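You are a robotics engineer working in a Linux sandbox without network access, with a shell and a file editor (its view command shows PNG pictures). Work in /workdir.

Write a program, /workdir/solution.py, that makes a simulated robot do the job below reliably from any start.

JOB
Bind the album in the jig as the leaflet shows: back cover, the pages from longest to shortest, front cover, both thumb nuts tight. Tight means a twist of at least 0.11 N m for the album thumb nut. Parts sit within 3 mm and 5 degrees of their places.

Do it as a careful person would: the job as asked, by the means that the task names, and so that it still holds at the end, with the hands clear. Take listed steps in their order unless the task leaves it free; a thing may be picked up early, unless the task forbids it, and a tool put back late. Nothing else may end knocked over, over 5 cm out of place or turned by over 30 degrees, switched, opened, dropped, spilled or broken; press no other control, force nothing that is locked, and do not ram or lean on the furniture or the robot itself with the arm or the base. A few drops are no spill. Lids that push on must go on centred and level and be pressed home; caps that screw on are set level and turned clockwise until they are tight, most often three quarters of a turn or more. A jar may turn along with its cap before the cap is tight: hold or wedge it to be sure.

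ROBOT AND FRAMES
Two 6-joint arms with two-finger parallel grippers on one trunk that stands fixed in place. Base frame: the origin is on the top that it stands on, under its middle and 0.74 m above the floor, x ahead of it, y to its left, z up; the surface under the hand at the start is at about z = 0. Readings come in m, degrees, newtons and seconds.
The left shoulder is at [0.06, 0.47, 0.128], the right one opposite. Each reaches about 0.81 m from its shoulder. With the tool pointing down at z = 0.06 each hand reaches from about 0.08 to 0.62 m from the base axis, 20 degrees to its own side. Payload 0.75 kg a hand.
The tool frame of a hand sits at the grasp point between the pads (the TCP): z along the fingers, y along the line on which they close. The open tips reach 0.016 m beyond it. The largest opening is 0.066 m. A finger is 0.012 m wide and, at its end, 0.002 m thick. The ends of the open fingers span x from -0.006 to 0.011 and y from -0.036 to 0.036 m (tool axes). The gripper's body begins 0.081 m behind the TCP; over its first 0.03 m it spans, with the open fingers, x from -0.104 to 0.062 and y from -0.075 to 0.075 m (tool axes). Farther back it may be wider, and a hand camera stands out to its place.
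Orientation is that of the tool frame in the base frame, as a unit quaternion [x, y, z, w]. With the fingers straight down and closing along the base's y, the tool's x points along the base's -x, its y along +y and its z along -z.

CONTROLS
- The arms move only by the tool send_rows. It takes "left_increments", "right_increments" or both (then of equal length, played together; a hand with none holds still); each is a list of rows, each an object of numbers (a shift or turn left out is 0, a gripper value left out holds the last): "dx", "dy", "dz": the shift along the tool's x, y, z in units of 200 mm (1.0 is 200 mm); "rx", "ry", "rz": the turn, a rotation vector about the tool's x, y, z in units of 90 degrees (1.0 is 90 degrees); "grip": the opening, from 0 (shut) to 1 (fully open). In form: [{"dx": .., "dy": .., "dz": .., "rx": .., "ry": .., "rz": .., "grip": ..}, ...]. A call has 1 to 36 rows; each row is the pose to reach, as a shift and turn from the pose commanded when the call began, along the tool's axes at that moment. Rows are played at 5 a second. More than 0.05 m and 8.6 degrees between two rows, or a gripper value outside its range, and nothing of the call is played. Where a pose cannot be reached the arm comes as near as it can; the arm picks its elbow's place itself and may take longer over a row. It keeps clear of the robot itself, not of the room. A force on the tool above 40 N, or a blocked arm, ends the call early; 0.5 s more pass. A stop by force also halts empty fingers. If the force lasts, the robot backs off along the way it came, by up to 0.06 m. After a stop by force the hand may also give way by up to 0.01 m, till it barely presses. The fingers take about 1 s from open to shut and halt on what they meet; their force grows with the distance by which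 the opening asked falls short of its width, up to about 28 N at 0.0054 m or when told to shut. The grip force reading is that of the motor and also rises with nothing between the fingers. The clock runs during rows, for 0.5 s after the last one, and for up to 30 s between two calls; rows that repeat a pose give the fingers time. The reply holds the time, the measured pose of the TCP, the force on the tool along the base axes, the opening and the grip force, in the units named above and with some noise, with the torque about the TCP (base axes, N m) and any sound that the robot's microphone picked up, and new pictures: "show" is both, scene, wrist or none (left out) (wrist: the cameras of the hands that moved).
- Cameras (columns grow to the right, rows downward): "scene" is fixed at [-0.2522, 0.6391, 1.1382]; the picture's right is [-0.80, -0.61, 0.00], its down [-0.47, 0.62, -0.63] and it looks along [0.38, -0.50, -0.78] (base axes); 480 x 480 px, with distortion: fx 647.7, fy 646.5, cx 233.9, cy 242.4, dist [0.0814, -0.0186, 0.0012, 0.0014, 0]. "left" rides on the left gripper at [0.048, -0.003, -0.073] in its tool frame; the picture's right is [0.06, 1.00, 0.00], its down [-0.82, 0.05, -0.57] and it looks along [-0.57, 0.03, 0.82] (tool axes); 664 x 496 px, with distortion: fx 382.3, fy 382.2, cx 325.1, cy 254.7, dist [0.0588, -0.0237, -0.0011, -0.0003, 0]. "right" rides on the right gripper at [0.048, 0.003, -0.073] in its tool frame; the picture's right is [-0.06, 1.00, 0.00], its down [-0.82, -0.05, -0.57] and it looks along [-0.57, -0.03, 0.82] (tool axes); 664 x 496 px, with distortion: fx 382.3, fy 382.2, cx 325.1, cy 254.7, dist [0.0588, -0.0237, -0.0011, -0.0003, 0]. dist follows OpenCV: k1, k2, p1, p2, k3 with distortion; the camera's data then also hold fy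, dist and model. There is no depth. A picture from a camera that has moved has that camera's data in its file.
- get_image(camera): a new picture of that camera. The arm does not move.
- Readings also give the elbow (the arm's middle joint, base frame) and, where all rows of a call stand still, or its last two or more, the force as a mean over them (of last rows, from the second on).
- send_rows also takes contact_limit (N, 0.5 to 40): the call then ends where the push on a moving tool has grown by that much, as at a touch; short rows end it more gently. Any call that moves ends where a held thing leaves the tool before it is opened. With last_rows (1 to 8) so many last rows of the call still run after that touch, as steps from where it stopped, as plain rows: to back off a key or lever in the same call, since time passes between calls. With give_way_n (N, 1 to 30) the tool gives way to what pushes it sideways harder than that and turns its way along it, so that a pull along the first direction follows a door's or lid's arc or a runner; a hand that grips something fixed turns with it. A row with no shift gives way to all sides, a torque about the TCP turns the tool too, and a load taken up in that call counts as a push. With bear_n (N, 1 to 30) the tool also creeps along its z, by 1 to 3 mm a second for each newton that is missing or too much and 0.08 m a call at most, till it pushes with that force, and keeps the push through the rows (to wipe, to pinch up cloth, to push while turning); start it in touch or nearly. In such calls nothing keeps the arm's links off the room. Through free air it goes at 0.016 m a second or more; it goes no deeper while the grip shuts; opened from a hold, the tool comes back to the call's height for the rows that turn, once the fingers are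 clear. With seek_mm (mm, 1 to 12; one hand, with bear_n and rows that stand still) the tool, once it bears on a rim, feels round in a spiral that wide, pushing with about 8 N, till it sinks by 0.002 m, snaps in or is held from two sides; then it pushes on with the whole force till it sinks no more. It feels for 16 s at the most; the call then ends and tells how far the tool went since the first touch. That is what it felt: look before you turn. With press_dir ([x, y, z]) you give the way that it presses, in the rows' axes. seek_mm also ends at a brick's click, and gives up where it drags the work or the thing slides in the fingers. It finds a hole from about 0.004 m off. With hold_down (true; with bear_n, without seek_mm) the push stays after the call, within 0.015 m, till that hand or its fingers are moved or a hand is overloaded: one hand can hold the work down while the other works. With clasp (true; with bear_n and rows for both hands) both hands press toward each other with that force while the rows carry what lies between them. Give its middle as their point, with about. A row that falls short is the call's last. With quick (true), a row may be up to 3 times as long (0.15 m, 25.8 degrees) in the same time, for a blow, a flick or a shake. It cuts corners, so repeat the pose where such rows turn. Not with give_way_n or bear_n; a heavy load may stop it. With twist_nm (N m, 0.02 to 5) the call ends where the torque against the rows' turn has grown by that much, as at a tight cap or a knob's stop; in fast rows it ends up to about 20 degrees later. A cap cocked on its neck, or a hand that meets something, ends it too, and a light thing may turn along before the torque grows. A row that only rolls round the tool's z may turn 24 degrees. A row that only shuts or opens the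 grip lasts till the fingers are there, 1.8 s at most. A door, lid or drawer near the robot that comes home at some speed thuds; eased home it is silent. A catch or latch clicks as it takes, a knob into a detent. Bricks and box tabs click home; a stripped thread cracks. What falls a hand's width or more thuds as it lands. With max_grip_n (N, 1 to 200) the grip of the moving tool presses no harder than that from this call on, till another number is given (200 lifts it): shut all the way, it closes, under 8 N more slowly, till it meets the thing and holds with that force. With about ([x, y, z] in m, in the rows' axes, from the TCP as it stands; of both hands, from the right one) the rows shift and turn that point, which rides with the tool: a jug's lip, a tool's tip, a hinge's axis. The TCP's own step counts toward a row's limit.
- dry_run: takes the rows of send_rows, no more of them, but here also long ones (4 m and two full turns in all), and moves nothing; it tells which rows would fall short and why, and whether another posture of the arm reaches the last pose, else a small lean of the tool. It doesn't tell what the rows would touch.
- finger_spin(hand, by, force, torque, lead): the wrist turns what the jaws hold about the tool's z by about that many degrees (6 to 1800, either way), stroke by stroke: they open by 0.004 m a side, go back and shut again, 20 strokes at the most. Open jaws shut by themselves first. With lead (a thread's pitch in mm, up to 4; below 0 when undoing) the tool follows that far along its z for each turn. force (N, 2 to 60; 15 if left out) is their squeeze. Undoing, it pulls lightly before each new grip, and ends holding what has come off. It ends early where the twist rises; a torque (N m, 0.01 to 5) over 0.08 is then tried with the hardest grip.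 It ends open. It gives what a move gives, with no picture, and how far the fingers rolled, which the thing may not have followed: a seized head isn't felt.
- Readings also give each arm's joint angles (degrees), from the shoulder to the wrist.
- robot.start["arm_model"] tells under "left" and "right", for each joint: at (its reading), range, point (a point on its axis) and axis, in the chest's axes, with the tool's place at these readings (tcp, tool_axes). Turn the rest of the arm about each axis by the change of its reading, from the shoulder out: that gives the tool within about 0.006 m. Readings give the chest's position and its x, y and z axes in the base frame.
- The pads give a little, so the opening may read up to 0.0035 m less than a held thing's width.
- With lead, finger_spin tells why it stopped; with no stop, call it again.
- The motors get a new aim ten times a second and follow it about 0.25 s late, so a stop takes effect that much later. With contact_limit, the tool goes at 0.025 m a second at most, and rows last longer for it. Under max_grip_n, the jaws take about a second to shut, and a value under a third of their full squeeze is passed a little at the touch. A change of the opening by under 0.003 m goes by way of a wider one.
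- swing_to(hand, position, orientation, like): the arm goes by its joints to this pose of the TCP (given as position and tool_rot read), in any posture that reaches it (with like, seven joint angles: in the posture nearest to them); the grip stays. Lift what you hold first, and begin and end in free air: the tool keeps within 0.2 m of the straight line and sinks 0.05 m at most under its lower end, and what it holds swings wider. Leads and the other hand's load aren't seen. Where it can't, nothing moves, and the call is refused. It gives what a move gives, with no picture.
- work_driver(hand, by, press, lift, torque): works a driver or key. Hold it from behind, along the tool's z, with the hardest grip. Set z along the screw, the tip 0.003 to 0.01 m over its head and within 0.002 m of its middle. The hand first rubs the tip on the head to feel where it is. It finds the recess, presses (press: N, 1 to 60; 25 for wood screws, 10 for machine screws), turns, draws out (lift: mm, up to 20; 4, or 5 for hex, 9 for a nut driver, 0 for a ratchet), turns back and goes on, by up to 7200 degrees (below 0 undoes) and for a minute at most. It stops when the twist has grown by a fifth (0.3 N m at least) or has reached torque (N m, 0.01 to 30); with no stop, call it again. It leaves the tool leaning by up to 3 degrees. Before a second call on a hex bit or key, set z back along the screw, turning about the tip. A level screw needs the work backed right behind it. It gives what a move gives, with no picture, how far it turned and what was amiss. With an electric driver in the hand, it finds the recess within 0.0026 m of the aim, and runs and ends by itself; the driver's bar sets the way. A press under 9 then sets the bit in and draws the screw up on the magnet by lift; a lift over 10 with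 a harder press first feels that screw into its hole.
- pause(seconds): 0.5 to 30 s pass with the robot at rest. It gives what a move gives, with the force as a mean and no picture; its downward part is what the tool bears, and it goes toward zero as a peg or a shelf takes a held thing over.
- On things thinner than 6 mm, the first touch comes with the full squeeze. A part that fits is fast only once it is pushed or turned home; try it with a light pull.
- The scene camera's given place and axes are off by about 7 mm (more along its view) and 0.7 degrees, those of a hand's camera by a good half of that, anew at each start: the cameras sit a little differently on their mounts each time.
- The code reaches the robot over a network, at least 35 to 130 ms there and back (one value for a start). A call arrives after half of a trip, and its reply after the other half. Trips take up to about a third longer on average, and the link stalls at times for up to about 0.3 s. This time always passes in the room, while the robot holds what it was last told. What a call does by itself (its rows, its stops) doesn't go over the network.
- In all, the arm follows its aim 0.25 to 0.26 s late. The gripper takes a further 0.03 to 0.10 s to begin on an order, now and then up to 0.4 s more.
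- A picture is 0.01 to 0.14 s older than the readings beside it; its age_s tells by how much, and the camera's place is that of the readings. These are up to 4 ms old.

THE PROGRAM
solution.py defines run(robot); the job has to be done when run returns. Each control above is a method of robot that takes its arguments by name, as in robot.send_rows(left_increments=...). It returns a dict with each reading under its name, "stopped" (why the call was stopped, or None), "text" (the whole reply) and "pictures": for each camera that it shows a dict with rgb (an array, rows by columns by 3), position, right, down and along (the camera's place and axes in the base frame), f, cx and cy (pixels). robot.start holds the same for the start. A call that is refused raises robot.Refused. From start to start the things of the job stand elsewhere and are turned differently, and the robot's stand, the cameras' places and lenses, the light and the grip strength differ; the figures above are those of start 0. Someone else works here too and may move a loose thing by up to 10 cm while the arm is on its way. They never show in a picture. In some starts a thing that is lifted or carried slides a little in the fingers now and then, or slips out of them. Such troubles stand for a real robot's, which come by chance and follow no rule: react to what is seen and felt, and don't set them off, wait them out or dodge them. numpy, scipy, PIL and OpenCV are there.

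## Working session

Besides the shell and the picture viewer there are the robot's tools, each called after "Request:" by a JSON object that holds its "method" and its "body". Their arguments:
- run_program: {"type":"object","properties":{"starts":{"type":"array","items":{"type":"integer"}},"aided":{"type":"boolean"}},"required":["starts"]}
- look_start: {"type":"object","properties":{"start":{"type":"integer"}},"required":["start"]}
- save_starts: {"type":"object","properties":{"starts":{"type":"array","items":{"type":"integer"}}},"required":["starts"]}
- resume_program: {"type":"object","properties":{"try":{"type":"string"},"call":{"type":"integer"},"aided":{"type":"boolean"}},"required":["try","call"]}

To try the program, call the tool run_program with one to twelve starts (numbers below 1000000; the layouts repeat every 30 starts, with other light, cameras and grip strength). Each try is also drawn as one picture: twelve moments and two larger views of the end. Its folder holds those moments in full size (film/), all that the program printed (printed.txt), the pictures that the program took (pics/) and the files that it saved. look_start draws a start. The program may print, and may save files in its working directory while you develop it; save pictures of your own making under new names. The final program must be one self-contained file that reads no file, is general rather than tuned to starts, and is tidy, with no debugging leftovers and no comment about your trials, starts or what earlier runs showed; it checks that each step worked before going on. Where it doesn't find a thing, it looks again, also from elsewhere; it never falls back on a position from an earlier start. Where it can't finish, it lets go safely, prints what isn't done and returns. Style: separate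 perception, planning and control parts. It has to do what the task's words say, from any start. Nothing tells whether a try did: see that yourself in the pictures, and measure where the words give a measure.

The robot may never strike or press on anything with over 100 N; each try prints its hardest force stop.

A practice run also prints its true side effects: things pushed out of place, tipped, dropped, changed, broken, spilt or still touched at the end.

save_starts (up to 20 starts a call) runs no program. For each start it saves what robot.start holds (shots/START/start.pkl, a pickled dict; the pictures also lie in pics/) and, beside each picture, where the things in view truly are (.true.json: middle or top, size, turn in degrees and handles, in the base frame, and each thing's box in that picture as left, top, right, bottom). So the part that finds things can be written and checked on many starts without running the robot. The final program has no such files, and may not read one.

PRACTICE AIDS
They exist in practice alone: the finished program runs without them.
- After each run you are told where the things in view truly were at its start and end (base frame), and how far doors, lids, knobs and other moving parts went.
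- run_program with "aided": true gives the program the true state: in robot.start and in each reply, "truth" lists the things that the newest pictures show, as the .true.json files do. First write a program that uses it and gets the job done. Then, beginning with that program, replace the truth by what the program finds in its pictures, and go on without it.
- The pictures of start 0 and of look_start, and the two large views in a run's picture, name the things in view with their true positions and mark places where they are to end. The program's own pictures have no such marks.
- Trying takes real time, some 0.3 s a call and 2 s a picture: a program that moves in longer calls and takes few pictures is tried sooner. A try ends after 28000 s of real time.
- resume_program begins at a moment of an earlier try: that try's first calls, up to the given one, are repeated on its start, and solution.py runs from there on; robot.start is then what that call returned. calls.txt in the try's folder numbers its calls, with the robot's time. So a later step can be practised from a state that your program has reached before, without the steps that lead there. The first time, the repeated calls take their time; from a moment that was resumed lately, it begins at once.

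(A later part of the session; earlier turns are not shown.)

```bash
cd /workdir && wc -l src/*.py dev/*.py && cat build.sh && cat src/10_geometry.py src/20_things.py
```

```text
   128 src/10_geometry.py
   112 src/20_things.py
   330 src/30_perception.py
    93 src/40_calibration.py
   200 src/45_scene.py
   178 src/50_planning.py
   219 src/60_control.py
   330 src/70_job.py
    43 dev/ctl_test.py
    19 dev/ctl_test2.py
    52 dev/ctl_test3.py
    72 dev/ctl_test4.py
   109 dev/debug.py
    38 dev/nut_test.py
    42 dev/nut_test2.py
    42 dev/nut_test3.py
    15 dev/nut_test4.py
    20 dev/nut_test5.py
     6 dev/patch1.py
  2048 total
#!/bin/bash
# build.sh [final] | [resume RUN CALL] [extra files]
cd /workdir
if [ "$1" = final ]; then cat src/*.py > solution.py
elif [ "$1" = resume ]; then
  python3 -c "import base64,zlib;print('\n_CALL=$3\n_STATE=%r'%base64.b64encode(zlib.compress(open('runs/$2/state_%04d.pkl'%$3,'rb').read())))" > view/state.py
  shift 3; cat src/*.py view/state.py "$@" dev/debug.py > solution.py
else cat src/*.py "$@" dev/debug.py > solution.py; fi
python3 -m py_compile solution.py && wc -l solution.py
from itertools import product

import cv2
import numpy as np
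from scipy.optimize import least_squares
from scipy.spatial import ConvexHull
from scipy.spatial.transform import Rotation

MM = 0.001
DEG = np.pi / 180


# ======================================================================================
# Geometry: poses are 4 x 4 matrices (or stacks of them), in metres and radians
# ======================================================================================

inv = np.linalg.inv


def pose(rot=np.eye(3), pos=(0, 0, 0)):
    t = np.zeros(np.broadcast_shapes(np.shape(rot)[:-2], np.shape(pos)[:-1]) + (4, 4))
    t[..., :3, :3], t[..., :3, 3], t[..., 3, 3] = rot, pos, 1
    return t


def shift(x=0.0, y=0.0, z=0.0):
    return pose(pos=(x, y, z))


def turn(axis, angle):
    i, j = {"x": (1, 2), "y": (2, 0), "z": (0, 1)}[axis]
    t = np.zeros(np.shape(angle) + (4, 4)) + np.eye(4)
    t[..., i, i] = t[..., j, j] = np.cos(angle)
    t[..., j, i], t[..., i, j] = np.sin(angle), -np.sin(angle)
    return t


def level(x, y, z, heading):
    return shift(x, y, z) @ turn("z", heading)


def step(v):
    """The pose that is shifted by v[:3] and turned by the rotation vector v[3:]."""
    v = np.array(v, float)
    return pose(Rotation.from_rotvec(v[..., 3:]).as_matrix(), v[..., :3])


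def unstep(t):
    return np.concatenate([t[..., :3, 3], Rotation.from_matrix(t[..., :3, :3].copy()).as_rotvec()], -1)


def apply(t, points):
    return np.asarray(points, float) @ t[:3, :3].T + t[:3, 3]


def unit(v):
    return v / (np.linalg.norm(v, axis=-1, keepdims=True) + 1e-12)


def heading_of(t):
    return np.arctan2(t[1, 0], t[0, 0])


def flat(t, z=0.0):
    """The level pose at this height, right under or over a pose."""
    return level(*t[:2, 3], z, heading_of(t))


def raised(t, height):
    return shift(z=height) @ t


def lean_of(t):
    return np.arccos(np.clip(abs(t[2, 2]), 0, 1))


def distance(a, b):
    return np.linalg.norm(a[:3, 3] - b[:3, 3])


def spread(xy, z, tilt, yaw):
    """Standard deviations of a pose, given in millimetres and degrees."""
    return np.array([xy * MM, xy * MM, z * MM, tilt * DEG, tilt * DEG, yaw * DEG])


def hand_pose(x, y, z, heading, pitch=0.0):
    """Fingers down, the camera facing along the heading; a pitch swings the fingers that way."""
    return level(x, y, z, heading) @ turn("y", np.pi - pitch)


class Kinematics:
    """Closed-form model of one arm, with the link lengths and joint senses of its arm_model."""

    JOINTS = [0, 1, 3, 4, 5, 6]

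    def __init__(self, model, chest):
        at = np.array(model["at"])[self.JOINTS] * DEG
        points = np.array(model["point"])[self.JOINTS] + chest
        axes = np.array(model["axis"])[self.JOINTS]
        tcp = np.array(model["tcp"]) + chest
        for k in range(6):
            back = shift(*points[k]) @ step(np.r_[0, 0, 0, -at[k] * unit(axes[k])]) @ shift(*-points[k])
            points[k + 1:], tcp = apply(back, points[k + 1:]), apply(back, tcp)
            axes[k + 1:] = axes[k + 1:] @ back[:3, :3].T
        self.sense = np.sign(axes[range(6), [2, 1, 1, 2, 1, 2]])
        self.limits = np.array(model["range"])[self.JOINTS].T * DEG
        self.shoulder = points[1]
        self.upper = np.hypot(*(points[2] - points[1])[[0, 2]])
        self.crook = np.arctan2(*(points[2] - points[1])[[0, 2]])
        self.fore = np.linalg.norm(points[4] - points[2])
        self.hand = np.linalg.norm(tcp - points[4])

    def forward(self, q):
        a = (q * self.sense).T
        return (shift(*self.shoulder) @ turn("z", a[0]) @ turn("y", a[1] + self.crook) @ shift(z=self.upper)
                @ turn("y", a[2] - self.crook) @ shift(z=self.fore)
                @ turn("z", a[3]) @ turn("y", a[4]) @ turn("z", a[5]) @ shift(z=self.hand))

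    def inverse(self, t):
        """The elbow-up joint angles of a pose; beyond the arm's length, those of the stretched arm."""
        x, y, z = np.moveaxis(t[..., :3, 3] - self.hand * t[..., :3, 2] - self.shoulder, -1, 0)
        stretch = (x ** 2 + y ** 2 + z ** 2 - self.upper ** 2 - self.fore ** 2) / (2 * self.upper * self.fore)
        swing, bend = np.arctan2(y, x), np.arccos(np.clip(stretch, -1, 1))
        lift = (np.arctan2(np.hypot(x, y), z) - self.crook
                - np.arctan2(self.fore * np.sin(bend), self.upper + self.fore * np.cos(bend)))
        r = np.moveaxis(turn("y", -lift - bend - self.crook) @ turn("z", -swing) @ t, (-2, -1), (0, 1))
        wrist = [np.arctan2(r[1, 2], r[0, 2]), np.arccos(np.clip(r[2, 2], -1, 1)), np.arctan2(r[2, 1], -r[2, 0])]
        return np.stack([swing, lift, bend + self.crook] + wrist, -1) * self.sense


# ======================================================================================
# The things of the job. Each has its origin in the middle of its underside.
# ======================================================================================

SHEETS = [("back cover", "brown", 176 * MM), ("purple page", "purple", 168 * MM), ("blue page", "blue", 158 * MM),
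          ("green page", "green", 148 * MM), ("yellow page", "gold", 138 * MM), ("orange page", "orange", 128 * MM),
          ("red page", "red", 118 * MM), ("front cover", "cream", 108 * MM)]
SHEET_WIDTH, PAGE_THICKNESS, BACK_THICKNESS = 56 * MM, 3 * MM, 4.5 * MM
HOLES_FROM_END, HOLES_FROM_MIDDLE, HOLE_RADIUS = (24 * MM, 84 * MM), 19 * MM, 3.85 * MM
POST_RADIUS, THREAD_START, POST_TOP, THREAD_PITCH = 3 * MM, 23 * MM, 35 * MM, 1 * MM
NUT_RADIUS, NUT_HEIGHT, NUT_FACE, NUT_BORE = 10.6 * MM, 14 * MM, 10 * MM, 3.26 * MM
BED_TOP, RAIL_TOP, BOARD_TOP = 22.2 * MM, 16 * MM, 6 * MM


class Solid:
    """A convex body of one material, or of None where it mirrors what is around it."""

    def __init__(self, material, points):
        self.material, self.points = material, np.array(points, float)
        self.planes = np.unique(ConvexHull(self.points).equations.round(9), axis=0)

    def moved(self, t):
        return Solid(self.material, apply(t, self.points))

    def hit(self, origins, directions):
        """How far along each ray the body begins; infinite where the ray misses it."""
        slope = directions @ self.planes[:, :3].T
        height = origins @ self.planes[:, :3].T + self.planes[:, 3]
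        along = -height / np.where(slope == 0, 1e-12, slope)
        enter = np.where(slope < 0, along, -np.inf).max(-1)
        leave = np.where(slope >= 0, along, np.inf).min(-1)
        return np.where((enter < leave) & (enter > 0), enter, np.inf)


def box(xs, ys, zs):
    return [(x, y, z) for x in xs for y in ys for z in zs]


def circle(x, y, z, radius, count=32):
    angles = np.arange(count) * 2 * np.pi / count
    return np.c_[x + radius * np.cos(angles), y + radius * np.sin(angles), np.full(count, z)]


class Thing:
    """Some solids, whose pose is None while they are not found.

    Holes are (x, y, z, radius) in the top face; a negative radius stands for the outer rim of a round face.
    The seat is the height at which it lies in the finished album. Once it is the album's top, it
    carries the rest of the album under it, and the posts (x, y) are where they come through it."""

    def __init__(self, name, solids, holes=(), seat=0.0, is_round=False):
        self.name, self.solids, self.holes = name, list(solids), list(holes)
        self.seat, self.is_round = seat, is_round
        self.under, self.posts = [], np.zeros((0, 2))
        self.landmark, self.last_pose = None, None

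    @property
    def pose(self):
        return self.landmark.pose if self.landmark else None

    def lose(self):
        if self.landmark:
            self.landmark, self.last_pose = None, self.pose

    def corners(self):
        return np.vstack([solid.points for solid in self.solids + self.under])


def binding_points(sheet):
    """The middles (x, y) of a sheet's two holes or posts, the one near its flush end first."""
    return np.array([(sheet.solids[0].points[:, 0].min() + x, HOLES_FROM_MIDDLE) for x in HOLES_FROM_END])


def make_post():
    foot, thread, neck = (circle(0, 0, z, POST_RADIUS, 16) for z in (BACK_THICKNESS, THREAD_START, POST_TOP - 3 * MM))
    tip = circle(0, 0, POST_TOP, POST_RADIUS / 2, 16)
    return Thing("post", [Solid(None, np.vstack([foot, thread])), Solid("gold", np.vstack([thread, neck, tip]))])


def make_sheet(number, name, material, length):
    thickness = PAGE_THICKNESS if number else BACK_THICKNESS
    plate = box((-length / 2, length / 2), (-SHEET_WIDTH / 2, SHEET_WIDTH / 2), (0, thickness))
    sheet = Thing(name, [Solid(material, plate)], seat=BED_TOP + BACK_THICKNESS + number * PAGE_THICKNESS - thickness)
    if number:
        sheet.holes = [(x, y, thickness, HOLE_RADIUS) for x, y in binding_points(sheet)]
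    else:
        sheet.posts = binding_points(sheet)
        sheet.solids += [solid.moved(shift(x, y)) for x, y in sheet.posts for solid in make_post().solids]
    return sheet


def make_nut(name):
    rings = ((0, NUT_FACE - 0.5 * MM), (2 * MM, NUT_RADIUS), (NUT_HEIGHT - 1 * MM, NUT_RADIUS), (NUT_HEIGHT, NUT_FACE))
    body = Solid("gold", np.vstack([circle(0, 0, z, radius) for z, radius in rings]))
    seat = BED_TOP + BACK_THICKNESS + (len(SHEETS) - 1) * PAGE_THICKNESS
    return Thing(name, [body], [(0, 0, NUT_HEIGHT, NUT_BORE), (0, 0, NUT_HEIGHT, -NUT_FACE)], seat, is_round=True)


def make_jig():
    def wood(*boxes):
        return Solid("wood", np.vstack([box(*spans) for spans in boxes]) * MM)

    solids = [wood([(-88, 88), (-19, 19), (10.2, BED_TOP / MM)])]
    for e in (-1, 1):
        solids.append(wood([(89.1 * e, 97.2 * e), (-36.1, 36.1), (10.2, 25.9)],
                           [(90.2 * e, 97.2 * e), (-36.1, 36.1), [27]]))
        for s in (-1, 1):
            solids.append(wood([(76.4 * e, 89.1 * e), (28.9 * s, 36.1 * s), (10.2, 25.9)],
                               [(76.4 * e, 89.1 * e), (30 * s, 36.1 * s), [27]]))
    return Thing("jig", solids)
```

```bash
cd /workdir && cat src/30_perception.py
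```

```text
# ======================================================================================
# Perception: materials by colour, things by their shape, poses by their outlines
# ======================================================================================

# The two ends of each material's range of tints (warmth, purpleness), after white balance.
TINTS = {"grey": ((-0.05, 0.0), (0.03, 0.0)), "cream": ((0.13, -0.04), (0.19, -0.04)),
         "brown": ((0.40, 0.025), (0.55, 0.025)), "wood": ((0.38, -0.05), (0.55, -0.075)),
         "purple": ((-0.08, 0.30), (-0.12, 0.44)), "blue": ((-0.45, 0.04), (-0.68, 0.0)),
         "green": ((-0.08, -0.35), (-0.18, -0.48)), "gold": ((0.60, -0.17), (1.25, -0.54)),
         "orange": ((0.92, -0.06), (1.30, -0.22)), "red": ((0.68, 0.36), (0.97, 0.56))}
UNSEEN = -1
NUMBERS = {None: UNSEEN, **{name: k for k, name in enumerate(TINTS)}}

# A finger's outline in the tool frame, y counted from its pad: back edge, tip, front edge.
FINGER = np.array([(14.45, 13.6, -10.35), (8.4, 0.8, 19.4), (8.1, 0, 17.05), (-0.9, -0.1, 16.8),
                   (-17.9, 4.6, -30.35)]) * MM


def tint_of(rgb):
    r, g, b = np.moveaxis(np.log(rgb + 4.0), -1, 0)
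    return np.stack([(r - b) / np.sqrt(2), (r + b - 2 * g) / np.sqrt(6)], -1)


def tint_table():
    """The nearest material for every tint, in steps of 0.01 from -2."""
    grid = np.stack(np.meshgrid(*[np.arange(400) * 0.01 - 2] * 2, indexing="ij"), -1) * (1, 2)
    gaps = []
    for a, b in np.array(list(TINTS.values())) * (1, 2):
        along = np.clip((grid - a) @ (b - a) / ((b - a) @ (b - a)), 0, 1)
        gaps.append(np.linalg.norm(grid - a - along[..., None] * (b - a), axis=-1))
    return np.argmin(gaps, 0).astype(np.int16)


TINT_TABLE = tint_table()


def finger_outline(gap, side):
    return (FINGER + (0, gap / 2, 0)) * (1, side, 1)


class View:
    """One picture of a hand's camera, without its distortion."""

    def __init__(self, picture):
        self.lens = np.array([[picture["f"], 0, picture["cx"]], [0, picture["fy"], picture["cy"]], [0, 0, 1]])
        self.rgb = cv2.undistort(picture["rgb"], self.lens, np.array(picture["dist"])).astype(np.float32)
        frame = np.pad(np.full(np.array(self.rgb.shape[:2]) - 8, 255, np.uint8), 4)
        self.border = cv2.undistort(frame, self.lens, np.array(picture["dist"])) < 255
        self.labels = None

    def white(self):
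        """The tint and the brightness of the bare table."""
        tint, light = tint_of(self.rgb), self.rgb.mean(-1)
        plain = (np.linalg.norm(tint, axis=-1) < 0.25) & (light > 50)
        plain &= light > np.median(light[plain])
        return np.r_[np.median(tint[plain], 0), np.median(light[plain])]

    def sort_materials(self, white, tool, gap):
        """Gives each pixel its material, but for the fingers; tool is their pose in the camera's frame."""
        smooth = cv2.GaussianBlur(self.rgb, (0, 0), 0.7)
        cell = np.clip((tint_of(smooth) - white[:2] + 2.005) * 100, 0, 399).astype(int)
        labels = TINT_TABLE[cell[..., 0], cell[..., 1]]
        grey, cream = NUMBERS["grey"], NUMBERS["cream"]
        light = smooth.mean(-1) / white[2]
        labels[(labels == cream) & (light < 0.35) | (smooth.max(-1) < 0.16 * white[2])] = grey
        labels[(labels == grey) & (light > 1.4)] = cream
        hidden = self.border.astype(np.uint8)
        for side in (-1, 1):
            p = self.project(apply(tool, finger_outline(gap, side)))
            far = [p[3] + 900 * unit(p[4] - p[3]), p[1] + 900 * unit(p[0] - p[1])]
            edge = np.vstack([p[1:4], far]).round().astype(np.int32)
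            cv2.fillPoly(hidden, [edge], 1)
            cv2.polylines(hidden, [edge], True, 1, 7)
        self.labels = np.where(hidden, UNSEEN, labels).astype(np.int16)

    def project(self, points):
        pixels = points @ self.lens.T
        return pixels[..., :2] / np.maximum(pixels[..., 2:], 1e-4)

    def rays(self, pixels):
        return np.concatenate([pixels, np.ones_like(pixels[..., :1])], -1) @ inv(self.lens).T

    def colours_at(self, pixels):
        return cv2.remap(self.rgb, pixels.astype(np.float32), None, cv2.INTER_LINEAR)

    def labels_at(self, pixels):
        column, row = np.moveaxis(np.clip(pixels.round(), 0, np.array(self.labels.shape[::-1]) - 1).astype(int), -1, 0)
        return self.labels[row, column]


def cast(placed, origins, directions):
    """Depth, material and number of the first thing that each ray meets; placed lists (thing, pose)."""
    depth = np.full(np.broadcast_shapes(np.shape(origins), np.shape(directions))[:-1], np.inf)
    material, owner = np.zeros(depth.shape, int), np.full(depth.shape, -1)
    for number, (thing, at) in enumerate(placed):
        start, way = apply(inv(at), origins), directions @ at[:3, :3]
        for solid in thing.solids + thing.under:
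            along = solid.hit(start, way)
            first = along < depth
            depth[first], material[first], owner[first] = along[first], NUMBERS[solid.material], number
    return depth, material, owner


def silhouette(view, solid, at):
    """Points along the edge of a solid as the camera sees it, and the way that the edge runs there."""
    p = apply(at, solid.points)
    near = 10 * MM
    front, behind = p[p[:, 2] > near], p[p[:, 2] <= near]
    if len(front) < 3:
        return np.zeros((0, 3)), np.zeros((0, 3))
    a, b = front[:, None], behind[None]
    p = np.vstack([front, (a + (b - a) * (near - a[..., 2:]) / (b[..., 2:] - a[..., 2:])).reshape(-1, 3)])
    hull = p[cv2.convexHull(view.project(p).astype(np.float32), returnPoints=False)[:, 0]]
    points, ways = [], []
    for a, b in zip(hull, np.roll(hull, -1, 0)):
        count = max(1, int(np.linalg.norm(b - a) / max(1.5 * MM, (a[2] + b[2]) / 150)))
        points += [a + (b - a) * (k + 0.5) / count for k in range(count)]
        ways += [unit(b - a)] * count
    return np.array(points), np.array(ways)


def edge_normals(view, points, ways):
    pixels = view.project(points)
    along = unit(view.project(points + 0.1 * MM * ways) - pixels)
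    return pixels, np.c_[along[:, 1], -along[:, 0]]


def outline(view, thing, at, others):
    """Where the thing should stand out from another material: points, pixels, normals, material and slack.

    A narrow side face may be as light as the top or as dark as the shade below it. There the edge is
    expected half way up the side, with more slack. A nut's knurled side has more slack too."""
    parts = [silhouette(view, solid, at) + (solid,) for solid in thing.solids if solid.material]
    points = np.vstack([p for p, _, _ in parts])
    material, top = np.vstack([np.tile((NUMBERS[solid.material], solid.points[:, 2].max()), (len(p), 1))
                               for p, _, solid in parts]).T
    pixels, normals = edge_normals(view, points, np.vstack([w for _, w, _ in parts]))
    sides = pixels + np.array([-0.3, -2.5, 0.3, 2.5])[:, None, None] * normals
    depth, seen, owner = cast([(thing, at)] + others, np.zeros(3), view.rays(sides))
    keep = ((owner[:2] == 0) & (seen[:2] == material) & (seen[2:] != material) & (seen[2:] != UNSEEN)).all(0)
    keep &= (abs(depth[0] - points[:, 2]) < 4 * MM) & (view.labels_at(sides) != UNSEEN).all(0)
    points = apply(inv(at), points)
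    side = ((pixels - view.project(apply(at, np.c_[points[:, :2], top]))) * normals).sum(1)
    side[(side < 0) | (side > 6) | thing.is_round] = 0
    points[:, 2] += np.where(side > 0, top - points[:, 2], 0) / 2
    pixels = view.project(apply(at, points))
    slack = np.hypot(1, side + thing.is_round * 0.6 * MM * view.lens[0, 0] / at[2, 3])
    return points[keep], pixels[keep], normals[keep], material[keep], slack[keep]


def profiles(pixels, normals, reach):
    """Three lines of pixels across each edge, in half-pixel steps."""
    across = np.arange(-reach, reach + 0.1, 0.5)
    lines = pixels[:, None] + normals[:, None] * across[:, None]
    return across, [lines + k * normals[:, None, ::-1] * (1, -1) for k in (-1, 0, 1)]


def slopes_of(view, lines):
    colours = sum(view.colours_at(line) for line in lines) / len(lines)
    return np.gradient(colours, axis=1)


def peak_near(across, strength, middle, half_width):
    window = np.clip(middle[:, None] + np.arange(-half_width, half_width + 1), 0, len(across) - 1)
    weight = np.take_along_axis(np.maximum(strength, 0), window, 1) ** 3 + 1e-9
    return (weight * across[window]).sum(1) / weight.sum(1)


def find_edges(view, pixels, normals, material, reach):
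    """How far out along each normal the material ends, and whether it clearly does."""
    across, lines = profiles(pixels, normals, reach + 3)
    labels = np.array([view.labels_at(line) for line in lines])
    own = (labels == material[:, None]).mean(0)
    foreign = ((labels != material[:, None]) & (labels != UNSEEN)).mean(0)
    inside, outside = [np.cumsum(np.c_[np.zeros(len(pixels)), share], 1) for share in (own, foreign)]
    k = np.arange(6, len(across) - 6)
    clear = (inside[:, k - 1] - inside[:, k - 6] + outside[:, k + 7] - outside[:, k + 2]) / 5 - 1
    best = np.argmax(clear - 0.1 * abs(across[k]) / reach, 1)
    strength = np.linalg.norm(slopes_of(view, lines), axis=-1)
    window = k[best][:, None] + np.arange(-4, 5)
    steepest = k[best] - 4 + np.take_along_axis(strength, window, 1).argmax(1)
    return peak_near(across, strength, steepest, 3), clear.max(1) > 0.5


def find_rims(view, thing, at, others, reach):
    """The rims of a thing's top face: points, pixels found, normals and slack. Brass may be light or dark."""
    counts = [16 if hole[3] > 0 else 48 for hole in thing.holes]
    local = np.vstack([circle(*hole, count) for hole, count in zip(thing.holes, counts)])
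    ways = np.vstack([np.roll(circle(0, 0, 0, 1, count), -count // 4, 0) for count in counts]) @ at[:3, :3].T
    points = apply(at, local)
    pixels, normals = edge_normals(view, points, ways)
    across, lines = profiles(pixels, normals, reach + 1.5)
    darkening = -slopes_of(view, lines).sum(-1)
    if thing.is_round:
        darkening = abs(darkening)
    steepest = 3 + darkening[:, 3:-3].argmax(1)
    keep = (darkening.max(1) > 8) & (view.labels_at(lines[1]) != UNSEEN).all(1)
    keep &= cast(others, np.zeros(3), view.rays(pixels))[0] > points[:, 2] - 1 * MM
    found = pixels + normals * peak_near(across, darkening, steepest, 3)[:, None]
    return local[keep], found[keep], normals[keep], np.full(keep.sum(), 0.6 if thing.is_round else 1.3)


def pose_slopes(view, at, points, normals):
    """How each point moves along its normal when the thing takes a small step in its own frame."""
    seen = apply(at, points)
    pixels = view.project(seen)
    pull = (np.c_[normals, -(normals * pixels).sum(1)] @ view.lens / seen[:, 2:]) @ at[:3, :3]
    return pixels, np.c_[pull, np.cross(points, pull)]


class Fit:
    """A thing's pose in the camera's frame, drawn from an expected pose onto its outline in the picture."""

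    EDGE_ERROR, INDEPENDENT_EDGES = 0.35, 20

    def __init__(self, view, thing, expected, doubt, others=(), reaches=(12, 6, 3, 2)):
        self.at, self.share, self.count, self.in_view = expected, 0.0, 0, 0
        for reach in reaches:
            points, pixels, normals, material, slack = outline(view, thing, self.at, list(others))
            self.in_view = self.in_view or len(points)
            if len(points) < 12:
                self.share, self.count = 0.0, 0
                return
            offsets, clear = find_edges(view, pixels, normals, material, reach + 1)
            edges = [a[clear] for a in (points, pixels + normals * offsets[:, None], normals, slack)]
            if reach <= 3 and thing.holes:
                rims = find_rims(view, thing, self.at, list(others), reach)
                edges = [np.concatenate(pair) for pair in zip(edges, rims)]
            errors = self.draw(view, expected, doubt, *edges, max(0.6, reach / 4))
            judged = errors if thing.is_round else errors[:clear.sum()]
            self.count = int((abs(judged) < 1.5).sum())
            self.share = self.count / (len(judged) + (~clear).sum())

    def draw(self, view, expected, doubt, points, found, normals, slack, scale):
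        weight = 1 / ((self.EDGE_ERROR * slack) ** 2 * max(1, len(points) / self.INDEPENDENT_EDGES))
        for loosen in (4, 3, 2, 1.5, 1, 1):
            pixels, slopes = pose_slopes(view, self.at, points, normals)
            errors = ((found - pixels) * normals).sum(1)
            weighted = slopes.T * weight / (1 + (errors / (scale * loosen * slack)) ** 2) ** 2
            self.information, self.pull = weighted @ slopes, weighted @ errors
            self.linearised = self.at
            back = unstep(inv(self.at) @ expected) / doubt ** 2
            self.at = self.at @ step(np.linalg.solve(self.information + np.diag(doubt ** -2), self.pull + back))
        self.doubt = np.sqrt(np.diag(inv(self.information + np.diag(doubt ** -2))))
        return errors / slack


def fit_fingers(shots, mount):
    """The camera's place on the hand, from the fingers' dark outlines in (view, gap) pairs."""
    stretches = ((1, 0, 0.05, 0.7), (3, 2, 0.15, 0.85), (4, 3, 0.3, 0.97))
    tool = inv(mount)
    for reach in (30, 20, 8, 4, 3):
        edges = []
        for view, gap in shots:
            for side in (-1, 1):
                p = finger_outline(gap, side)
                points = np.array([p[a] + (p[b] - p[a]) * f for a, b, *span in stretches
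                                   for f in np.linspace(*span, 14)])
                ways = np.repeat([unit(p[b] - p[a]) * side for a, b, *_ in stretches], 14, 0)
                pixels, normals = edge_normals(view, apply(tool, points), ways @ tool[:3, :3].T)
                across, lines = profiles(pixels, normals, reach + 2)
                light = sum(view.colours_at(line) for line in lines).max(-1) / len(lines)
                rise = np.where(light[:, :-4] < 85, light[:, 4:] - light[:, :-4], 0)
                found = pixels + normals * peak_near(across[2:-2], rise, rise.argmax(1), 2)[:, None]
                keep = (rise.max(1) > 25) & ((found > 15) & (found < np.array(view.rgb.shape[1::-1]) - 15)).all(1)
                edges.append((view, points[keep], found[keep], normals[keep]))

        def errors(offset):
            return np.concatenate([((view.project(apply(shift(*offset) @ inv(mount), points)) - found) * normals).sum(1)
                                   for view, points, found, normals in edges] + [offset / (4 * MM)])

        offset = least_squares(errors, (tool - inv(mount))[:3, 3], loss="cauchy", f_scale=max(0.5, reach / 6),
                               x_scale=MM).x
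        tool = shift(*offset) @ inv(mount)
    return inv(tool)


WORK_AREA, MAP_CELL = np.array([(-0.02, -0.66), (0.54, 0.66)]), 2.5 * MM


def map_points(height):
    x, y = np.meshgrid(*[np.arange(low, high, MAP_CELL) for low, high in WORK_AREA.T], indexing="ij")
    return np.stack([x, y, np.full(x.shape, height)], -1)


def search(view, camera, thing, floor, count=2):
    """The level poses at which the thing's shape, seen from above, best matches the picture's materials."""
    radius = np.linalg.norm(thing.corners()[:, :2], axis=1).max() + 8 * MM
    cells = int(radius / MAP_CELL)
    span = np.arange(-cells, cells + 1) * MAP_CELL
    above = np.stack(list(np.meshgrid(span, span, indexing="ij")) + [np.ones((len(span),) * 2)], -1)
    depth, shape, _ = cast([(thing, np.eye(4))], above, np.array([0, 0, -1.0]))
    seen = apply(inv(camera), map_points(floor + 1 - np.median(depth[shape > 0])))
    labels = np.where(seen[..., 2] > 20 * MM, view.labels_at(view.project(seen)), UNSEEN)
    materials = np.unique(shape[shape > 0])
    rows, columns = np.nonzero(cv2.blur(np.isin(labels, materials).astype(np.float32), (4, 4)) > 0.7)
    if len(rows) == 0:
        return []
    top, left = max(0, rows.min() - cells), max(0, columns.min() - cells)
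    labels = labels[top:rows.max() + cells + 1, left:columns.max() + cells + 1]
    border = (cv2.dilate((shape > 0).astype(np.uint8), np.ones((5, 5))) > 0) & (shape == 0)
    layers = [(labels == m, 1.5 * (shape == m) - 1.5 * border) for m in materials]
    layers.append((labels != UNSEEN, -0.5 * (shape > 0)))
    headings = [0] if thing.is_round else np.arange(0, 360 if thing.under else 180, 6)
    scores = []
    for heading in headings:
        spin = cv2.getRotationMatrix2D((cells, cells), heading, 1)
        scores.append(sum(cv2.filter2D(image.astype(np.float32), -1,
                                       cv2.warpAffine(kernel.astype(np.float32), spin, kernel.shape),
                                       borderType=cv2.BORDER_CONSTANT) for image, kernel in layers))
    scores, found = np.array(scores) / (shape > 0).sum(), []
    for _ in range(count):
        k, row, column = np.unravel_index(scores.argmax(), scores.shape)
        if scores[k, row, column] > 0.3:
            x, y = WORK_AREA[0] + MAP_CELL * np.array([top + row, left + column])
            found.append((scores[k, row, column], level(x, y, floor, headings[k] * DEG)))
        scores[:, max(0, row - 8):row + 9, max(0, column - 8):column + 9] = 0
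    return found


def marks_shown(view, sheet, at):
    """How plainly a sheet's holes or posts appear where this pose puts them, from 0 to 1."""
    if sheet.holes:
        points = [circle(x, y, z / 2, radius / 3, 8) for x, y, z, radius in sheet.holes]
        labels = view.labels_at(view.project(apply(at, np.vstack(points))))
        return np.mean((labels != UNSEEN) & (labels != NUMBERS[sheet.solids[0].material]))
    points = [np.linspace((x, y, THREAD_START), (x, y, POST_TOP - 2 * MM), 8) for x, y in sheet.posts]
    return np.mean(view.labels_at(view.project(apply(at, np.vstack(points)))) == NUMBERS["gold"])
```

```bash
cd /workdir && cat src/40_calibration.py src/45_scene.py
```

```text
# ======================================================================================
# Perception: the arms' errors and the things' places, fitted together to all that was seen
# ======================================================================================

class ArmModel:
    """Where an arm's fingers and camera truly are for given joint readings."""

    # Joint offsets, sag of shoulder and elbow, shift of the base, step from the flange to the fingers.
    DOUBT = np.r_[np.array([3, 3, 3, 5, 5, 5, 0.5, 0.5]) * DEG, [2 * MM] * 3, spread(1.5, 1.5, 0.5, 0.5)]

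    def __init__(self, kinematics, mount):
        self.kinematics, self.mount = kinematics, mount
        self.errors = np.zeros(len(self.DOUBT))

    def offsets(self, q, errors):
        angles = q * self.kinematics.sense
        upper, fore = np.sin(angles[..., 1]), np.sin(angles[..., 1] + angles[..., 2])
        sag = np.zeros(q.shape)
        sag[..., 1], sag[..., 2] = errors[6] * (upper + fore), errors[7] * fore
        return errors[:6] + sag

    def tool(self, q, change=0.0):
        errors = self.errors + change
        return shift(*errors[8:11]) @ self.kinematics.forward(q + self.offsets(q, errors)) @ step(errors[11:])

    def camera(self, q, change=0.0):
        return self.tool(q, change) @ self.mount

    def readings_for(self, tool):
        true = self.kinematics.inverse(shift(*-self.errors[8:11]) @ tool @ inv(step(self.errors[11:])))
        return true - self.offsets(true - self.errors[:6], self.errors)


class Landmark:
    """The pose of a thing while it rests. If it lies flat, floor is at what height, within a doubt."""

    def __init__(self, at, floor=None, doubt=0.1 * MM):
        self.pose, self.floor, self.doubt = at, floor, doubt


class Sighting:
    """What one fit tells about a landmark's pose in a camera's frame."""

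    def __init__(self, model, q, landmark, fit):
        self.model, self.q, self.landmark, self.at = model, q, landmark, fit.linearised
        blur = 0.2 + 1.2 * np.linalg.norm(self.at[:3, 3])
        soften = inv(np.eye(6) + fit.information * spread(blur, blur, 0.15, 0.15) ** 2)
        values, vectors = np.linalg.eigh(soften @ fit.information)
        root = np.sqrt(np.maximum(values, 1e-6))
        self.root, self.bias = root[:, None] * vectors.T, vectors.T @ soften @ fit.pull / root
        self.misfit = 0.0


def calibrate(sightings, rounds=3):
    """Refines the arms' errors and the landmarks' poses by robust Gauss-Newton steps."""
    models = list({id(s.model): s.model for s in sightings}.values())
    landmarks = list({id(s.landmark): s.landmark for s in sightings}.values())
    size = len(ArmModel.DOUBT)
    first = size * len(models)
    for _ in range(rounds):
        normal = np.diag(np.r_[np.zeros(first), np.tile(spread(50, 50, 10, 10) ** -2, len(landmarks))])
        pull = np.zeros(len(normal))
        for m, model in enumerate(models):
            own = np.arange(m * size, (m + 1) * size)
            normal[own, own] += ArmModel.DOUBT ** -2
            pull[own] -= model.errors / ArmModel.DOUBT ** 2
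            group = [s for s in sightings if s.model is model]
            q, seen, poses = [np.array(a) for a in zip(*[(s.q, s.at, s.landmark.pose) for s in group])]
            gaps = np.stack([unstep(inv(model.camera(q, change[:size]) @ seen) @ poses @ step(change[size:]))
                             for change in 1e-7 * np.eye(size + 7, size + 6, -1)], -1)
            for s, gap in zip(group, gaps):
                error = s.root @ gap[:, 0] - s.bias
                s.misfit = np.linalg.norm(error)
                slopes = s.root @ (gap[:, 1:] - gap[:, :1]) / 1e-7
                columns = np.r_[own, first + 6 * landmarks.index(s.landmark) + np.arange(6)]
                weight = 1 / np.hypot(1, s.misfit / 3)
                normal[np.ix_(columns, columns)] += weight * slopes.T @ slopes
                pull[columns] -= weight * slopes.T @ error
        for k, landmark in enumerate(landmarks):
            if landmark.floor is not None:
                columns = first + 6 * k + np.arange(6)
                up, height = landmark.pose[2, :3], landmark.pose[2, 3]
                slopes = np.array([[*up, 0, 0, 0], [0, 0, 0, up[2], 0, -up[0]], [0, 0, 0, 0, up[2], -up[1]]])
                weighted = slopes.T / np.array([landmark.doubt, 0.05 * DEG, 0.05 * DEG]) ** 2
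                normal[np.ix_(columns, columns)] += weighted @ slopes
                pull[columns] -= weighted @ (height - landmark.floor, up[1], -up[0])
        change = np.linalg.solve(normal, pull)
        for m, model in enumerate(models):
            model.errors = model.errors + change[m * size:(m + 1) * size]
        for k, landmark in enumerate(landmarks):
            landmark.pose = landmark.pose @ step(change[first + 6 * k:first + 6 * k + 6])


class Shot:
    """A picture, with the arm and the joint readings at which it was taken."""

    def __init__(self, model, q, view):
        self.model, self.q, self.view = model, q, view

    def camera(self):
        return self.model.camera(self.q)


class Scene:
    """What is known of the things. The album is known by its top: first the jig, then the sheet put in last."""

    def __init__(self):
        self.sheets = [make_sheet(number, *sheet) for number, sheet in enumerate(SHEETS)]
        self.nuts = [make_nut("first thumb nut"), make_nut("second thumb nut")]
        self.album = make_jig()
        self.things = [self.album] + self.sheets + self.nuts
        self.sightings = []
        self.held, self.held_at = None, None
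        self.on_post = {}           # for each nut that sits on a post, the number of that post

    def placed(self, thing):
        """The other things that rest somewhere, with their poses."""
        return [(other, other.pose) for other in self.things if other is not thing and other.landmark]

    def around(self, shot, thing):
        """The other things and their poses in the camera's frame."""
        to_camera = inv(shot.camera())
        placed = [(other, to_camera @ at) for other, at in self.placed(thing)]
        if self.held and self.held is not thing:
            placed.append((self.held, inv(shot.model.mount) @ self.held_at))
        return placed

    def candidates(self, shot, thing, floor, doubt):
        """The fits that a search of the picture leads to, as (score, fit), the best first."""
        camera, found = shot.camera(), []
        others = self.around(shot, thing)
        two_ways = thing in self.sheets and not thing.under
        for score, rough in search(shot.view, camera, thing, floor, 4 if thing.is_round else 2):
            fits = [Fit(shot.view, thing, inv(camera) @ rough @ turn("z", flip), doubt, others, (20, 12, 6, 3, 2))
                    for flip in ((0, np.pi) if two_ways else (0,))]
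            fit, marks = fits[0], 1
            if two_ways:
                shown = [marks_shown(shot.view, thing, fit.at) * fit.share for fit in fits]
                fit, marks = fits[int(np.argmax(shown))], abs(shown[0] - shown[1])
            if score > 0.45 and marks > 0.2 and fit.share > 0.72 and fit.count > 60:
                found.append((score + fit.share, fit))
        return sorted(found, key=lambda pair: -pair[0])

    def first_sight(self, shots):
        """Finds the jig and the sheets while the arms' errors are still unknown, and so calibrates the arms."""
        landmarks = []
        for thing in [self.album] + self.sheets:
            floor = 0.0 if thing is self.album else RAIL_TOP
            found = [(score, shot, fit) for shot in shots
                     for score, fit in self.candidates(shot, thing, floor, spread(10, 20, 6, 6))[:1]]
            if not found:
                continue
            _, shot, fit = max(found, key=lambda entry: entry[0])
            landmark = Landmark(shot.camera() @ fit.at, floor)
            landmarks.append((thing, landmark))
            for _, shot, fit in found:
                if thing is self.album and (inv(landmark.pose) @ shot.camera() @ fit.at)[0, 0] < 0:
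                    fit = Fit(shot.view, thing, fit.at @ turn("z", np.pi), spread(10, 20, 6, 6), reaches=(3, 2))
                gap = inv(landmark.pose) @ shot.camera() @ fit.at
                if np.linalg.norm(gap[:2, 3]) < 90 * MM and gap[0, 0] > np.cos(25 * DEG):
                    self.sightings.append(Sighting(shot.model, shot.q, landmark, fit))
        if self.sightings:
            calibrate(self.sightings, 12)
            self.sightings = [s for s in self.sightings if s.misfit < 10]
            calibrate(self.sightings)
        for thing, landmark in landmarks:
            if any(s.landmark is landmark for s in self.sightings):
                thing.landmark = landmark

    def found_at(self, shot, thing, fit):
        """Gives the thing a new place, with a floor if it lies flat at the height of one."""
        at = shot.camera() @ fit.at
        floor = min((0.0, BOARD_TOP, RAIL_TOP), key=lambda height: abs(height - at[2, 3]))
        if thing is self.album:
            thing.landmark = Landmark(at, thing.seat)
        elif thing.is_round:
            thing.landmark = Landmark(at, at[2, 3], 10 * MM)
        else:
            thing.landmark = Landmark(at, floor if abs(floor - at[2, 3]) < 2 * MM and lean_of(at) < 2 * DEG else None)
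        self.sightings.append(Sighting(shot.model, shot.q, thing.landmark, fit))

    def find(self, shot, thing):
        """Searches the picture for a thing whose place is not known."""
        if thing is self.album:
            tries = [(thing.seat, spread(6, 2, 1, 6))]
        elif thing.is_round:
            tries = [(BOARD_TOP, spread(6, 3, 1, 1)), (thing.seat, spread(6, 5, 1, 1))]
        else:
            tries = [(10 * MM, spread(8, 10, 6, 6)), (45 * MM, spread(8, 10, 8, 6))]
        for floor, doubt in tries:
            for _, fit in self.candidates(shot, thing, floor, doubt):
                taken = thing.is_round and any(
                    np.linalg.norm(np.cross(unit(fit.at[:3, 3]), at[:3, 3])) < 1.5 * NUT_RADIUS
                    for other, at in self.around(shot, thing) if other.is_round)
                if -5 * MM < (shot.camera() @ fit.at)[2, 3] < 75 * MM and not taken:
                    self.found_at(shot, thing, fit)
                    calibrate(self.sightings, 2)
                    return True
        return False

    def notice(self, shot, afresh=None):
        """Checks every thing that should be in the picture, and returns those that were seen.

        The place of the thing given as afresh is taken from this picture alone."""
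        camera, seen, gone = shot.camera(), [], []
        for thing, at in self.placed(None):
            doubt = spread(4, 2, 1, 3) if thing.landmark.floor is not None else spread(4, 4, 3, 3)
            fit = Fit(shot.view, thing, inv(camera) @ at, doubt, self.around(shot, thing))
            if fit.share > 0.65 and fit.count >= (45 if thing.is_round else 25):
                if thing is afresh:
                    self.found_at(shot, thing, fit)
                else:
                    self.sightings.append(Sighting(shot.model, shot.q, thing.landmark, fit))
                seen.append((thing, fit, self.sightings[-1]))
            elif fit.share < 0.4 and fit.in_view > (25 if thing.is_round else 60):
                gone.append(thing)
        if seen:
            calibrate(self.sightings)
        moved = [entry for entry in seen if entry[2].misfit > 8]
        for thing, fit, sighting in moved:
            self.sightings.remove(sighting)
            self.found_at(shot, thing, fit)
        if moved:
            calibrate(self.sightings)
        for thing in gone:
            thing.lose()
        seen = [entry[0] for entry in seen] + [thing for thing in gone if self.find(shot, thing)]
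        if self.album in seen and len(self.album.posts):
            self.measure_posts(shot)
        return seen

    def measure_posts(self, shot):
        """Corrects where the posts stand within the play of the top sheet's holes."""
        album, post = self.album, make_post()
        top = inv(shot.camera()) @ album.pose
        others = self.around(shot, album) + [(Thing(album.name, album.solids[:1]), top)]
        posts = album.posts.copy()
        for k, (x, y) in enumerate(posts):
            fit = Fit(shot.view, post, top @ shift(x, y, BED_TOP - album.seat), spread(0.8, 0.1, 0.1, 0.1), others,
                      (6, 3, 2))
            if fit.share > 0.7 and fit.count >= 11 and np.linalg.norm(fit.at[:3, 3]) < 200 * MM:
                posts[k] = (inv(top) @ fit.at)[:2, 3]
        self.set_posts(posts, 1.3 * MM)

    def set_posts(self, posts, play):
        middles = binding_points(self.album)
        off = posts - middles
        self.album.posts = middles + unit(off) * np.minimum(np.linalg.norm(off, axis=1, keepdims=True), play)

    def post_tips(self):
        album = self.album
        return apply(album.pose, [(x, y, BED_TOP + POST_TOP - album.seat) for x, y in album.posts])

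    def post_under(self, nut):
        """The number of the post that a nut sits on, or None."""
        if nut.landmark:
            off = nut.pose[:3, 3] - self.post_tips()
            for number, (x, y, z) in enumerate(off):
                if np.hypot(x, y) < 4 * MM and z < -2 * MM:
                    return number
        return None

    def check_held(self, shot):
        """Measures how the held thing lies in the fingers; False if it is not seen there."""
        thing = self.held
        expected, others = inv(shot.model.mount) @ self.held_at, self.around(shot, thing)
        for doubt, reaches in ((spread(3, 2, 2, 2), (12, 6, 3, 2)), (spread(8, 5, 8, 5), (45, 30, 20, 12, 6, 3, 2))):
            fit = Fit(shot.view, thing, expected, doubt, others, reaches)
            if fit.share > 0.7 and fit.count >= 25:
                self.held_at = shot.model.mount @ fit.at
                return True
        return False

    def check_at(self, shot, thing, at):
        """Looks for a thing that was let go at this pose."""
        fit = Fit(shot.view, thing, inv(shot.camera()) @ at, spread(3, 3, 2, 2), self.around(shot, thing),
                  (20, 12, 6, 3, 2))
        if fit.share > 0.72 and fit.count > (45 if thing.is_round else 60):
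            self.found_at(shot, thing, fit)
        return thing.landmark is not None

    def put_on_top(self, sheet, place):
        """Makes a sheet that is seen to be seated the album's top; place is where it was meant to lie."""
        old, at = self.album, level(*sheet.pose[:2, 3], sheet.seat, heading_of(sheet.pose))
        sheet.under = [solid.moved(shift(z=-sheet.seat) @ inv(flat(place)) @ flat(old.pose) @ shift(z=old.seat))
                       for solid in old.solids + old.under]
        sheet.landmark.floor = sheet.seat
        self.things.remove(old)
        self.album = sheet
        self.set_posts(apply(inv(at) @ place, np.c_[binding_points(sheet), [0, 0]])[:, :2], 0.5 * MM * bool(sheet.holes))
        calibrate(self.sightings, 2)
```

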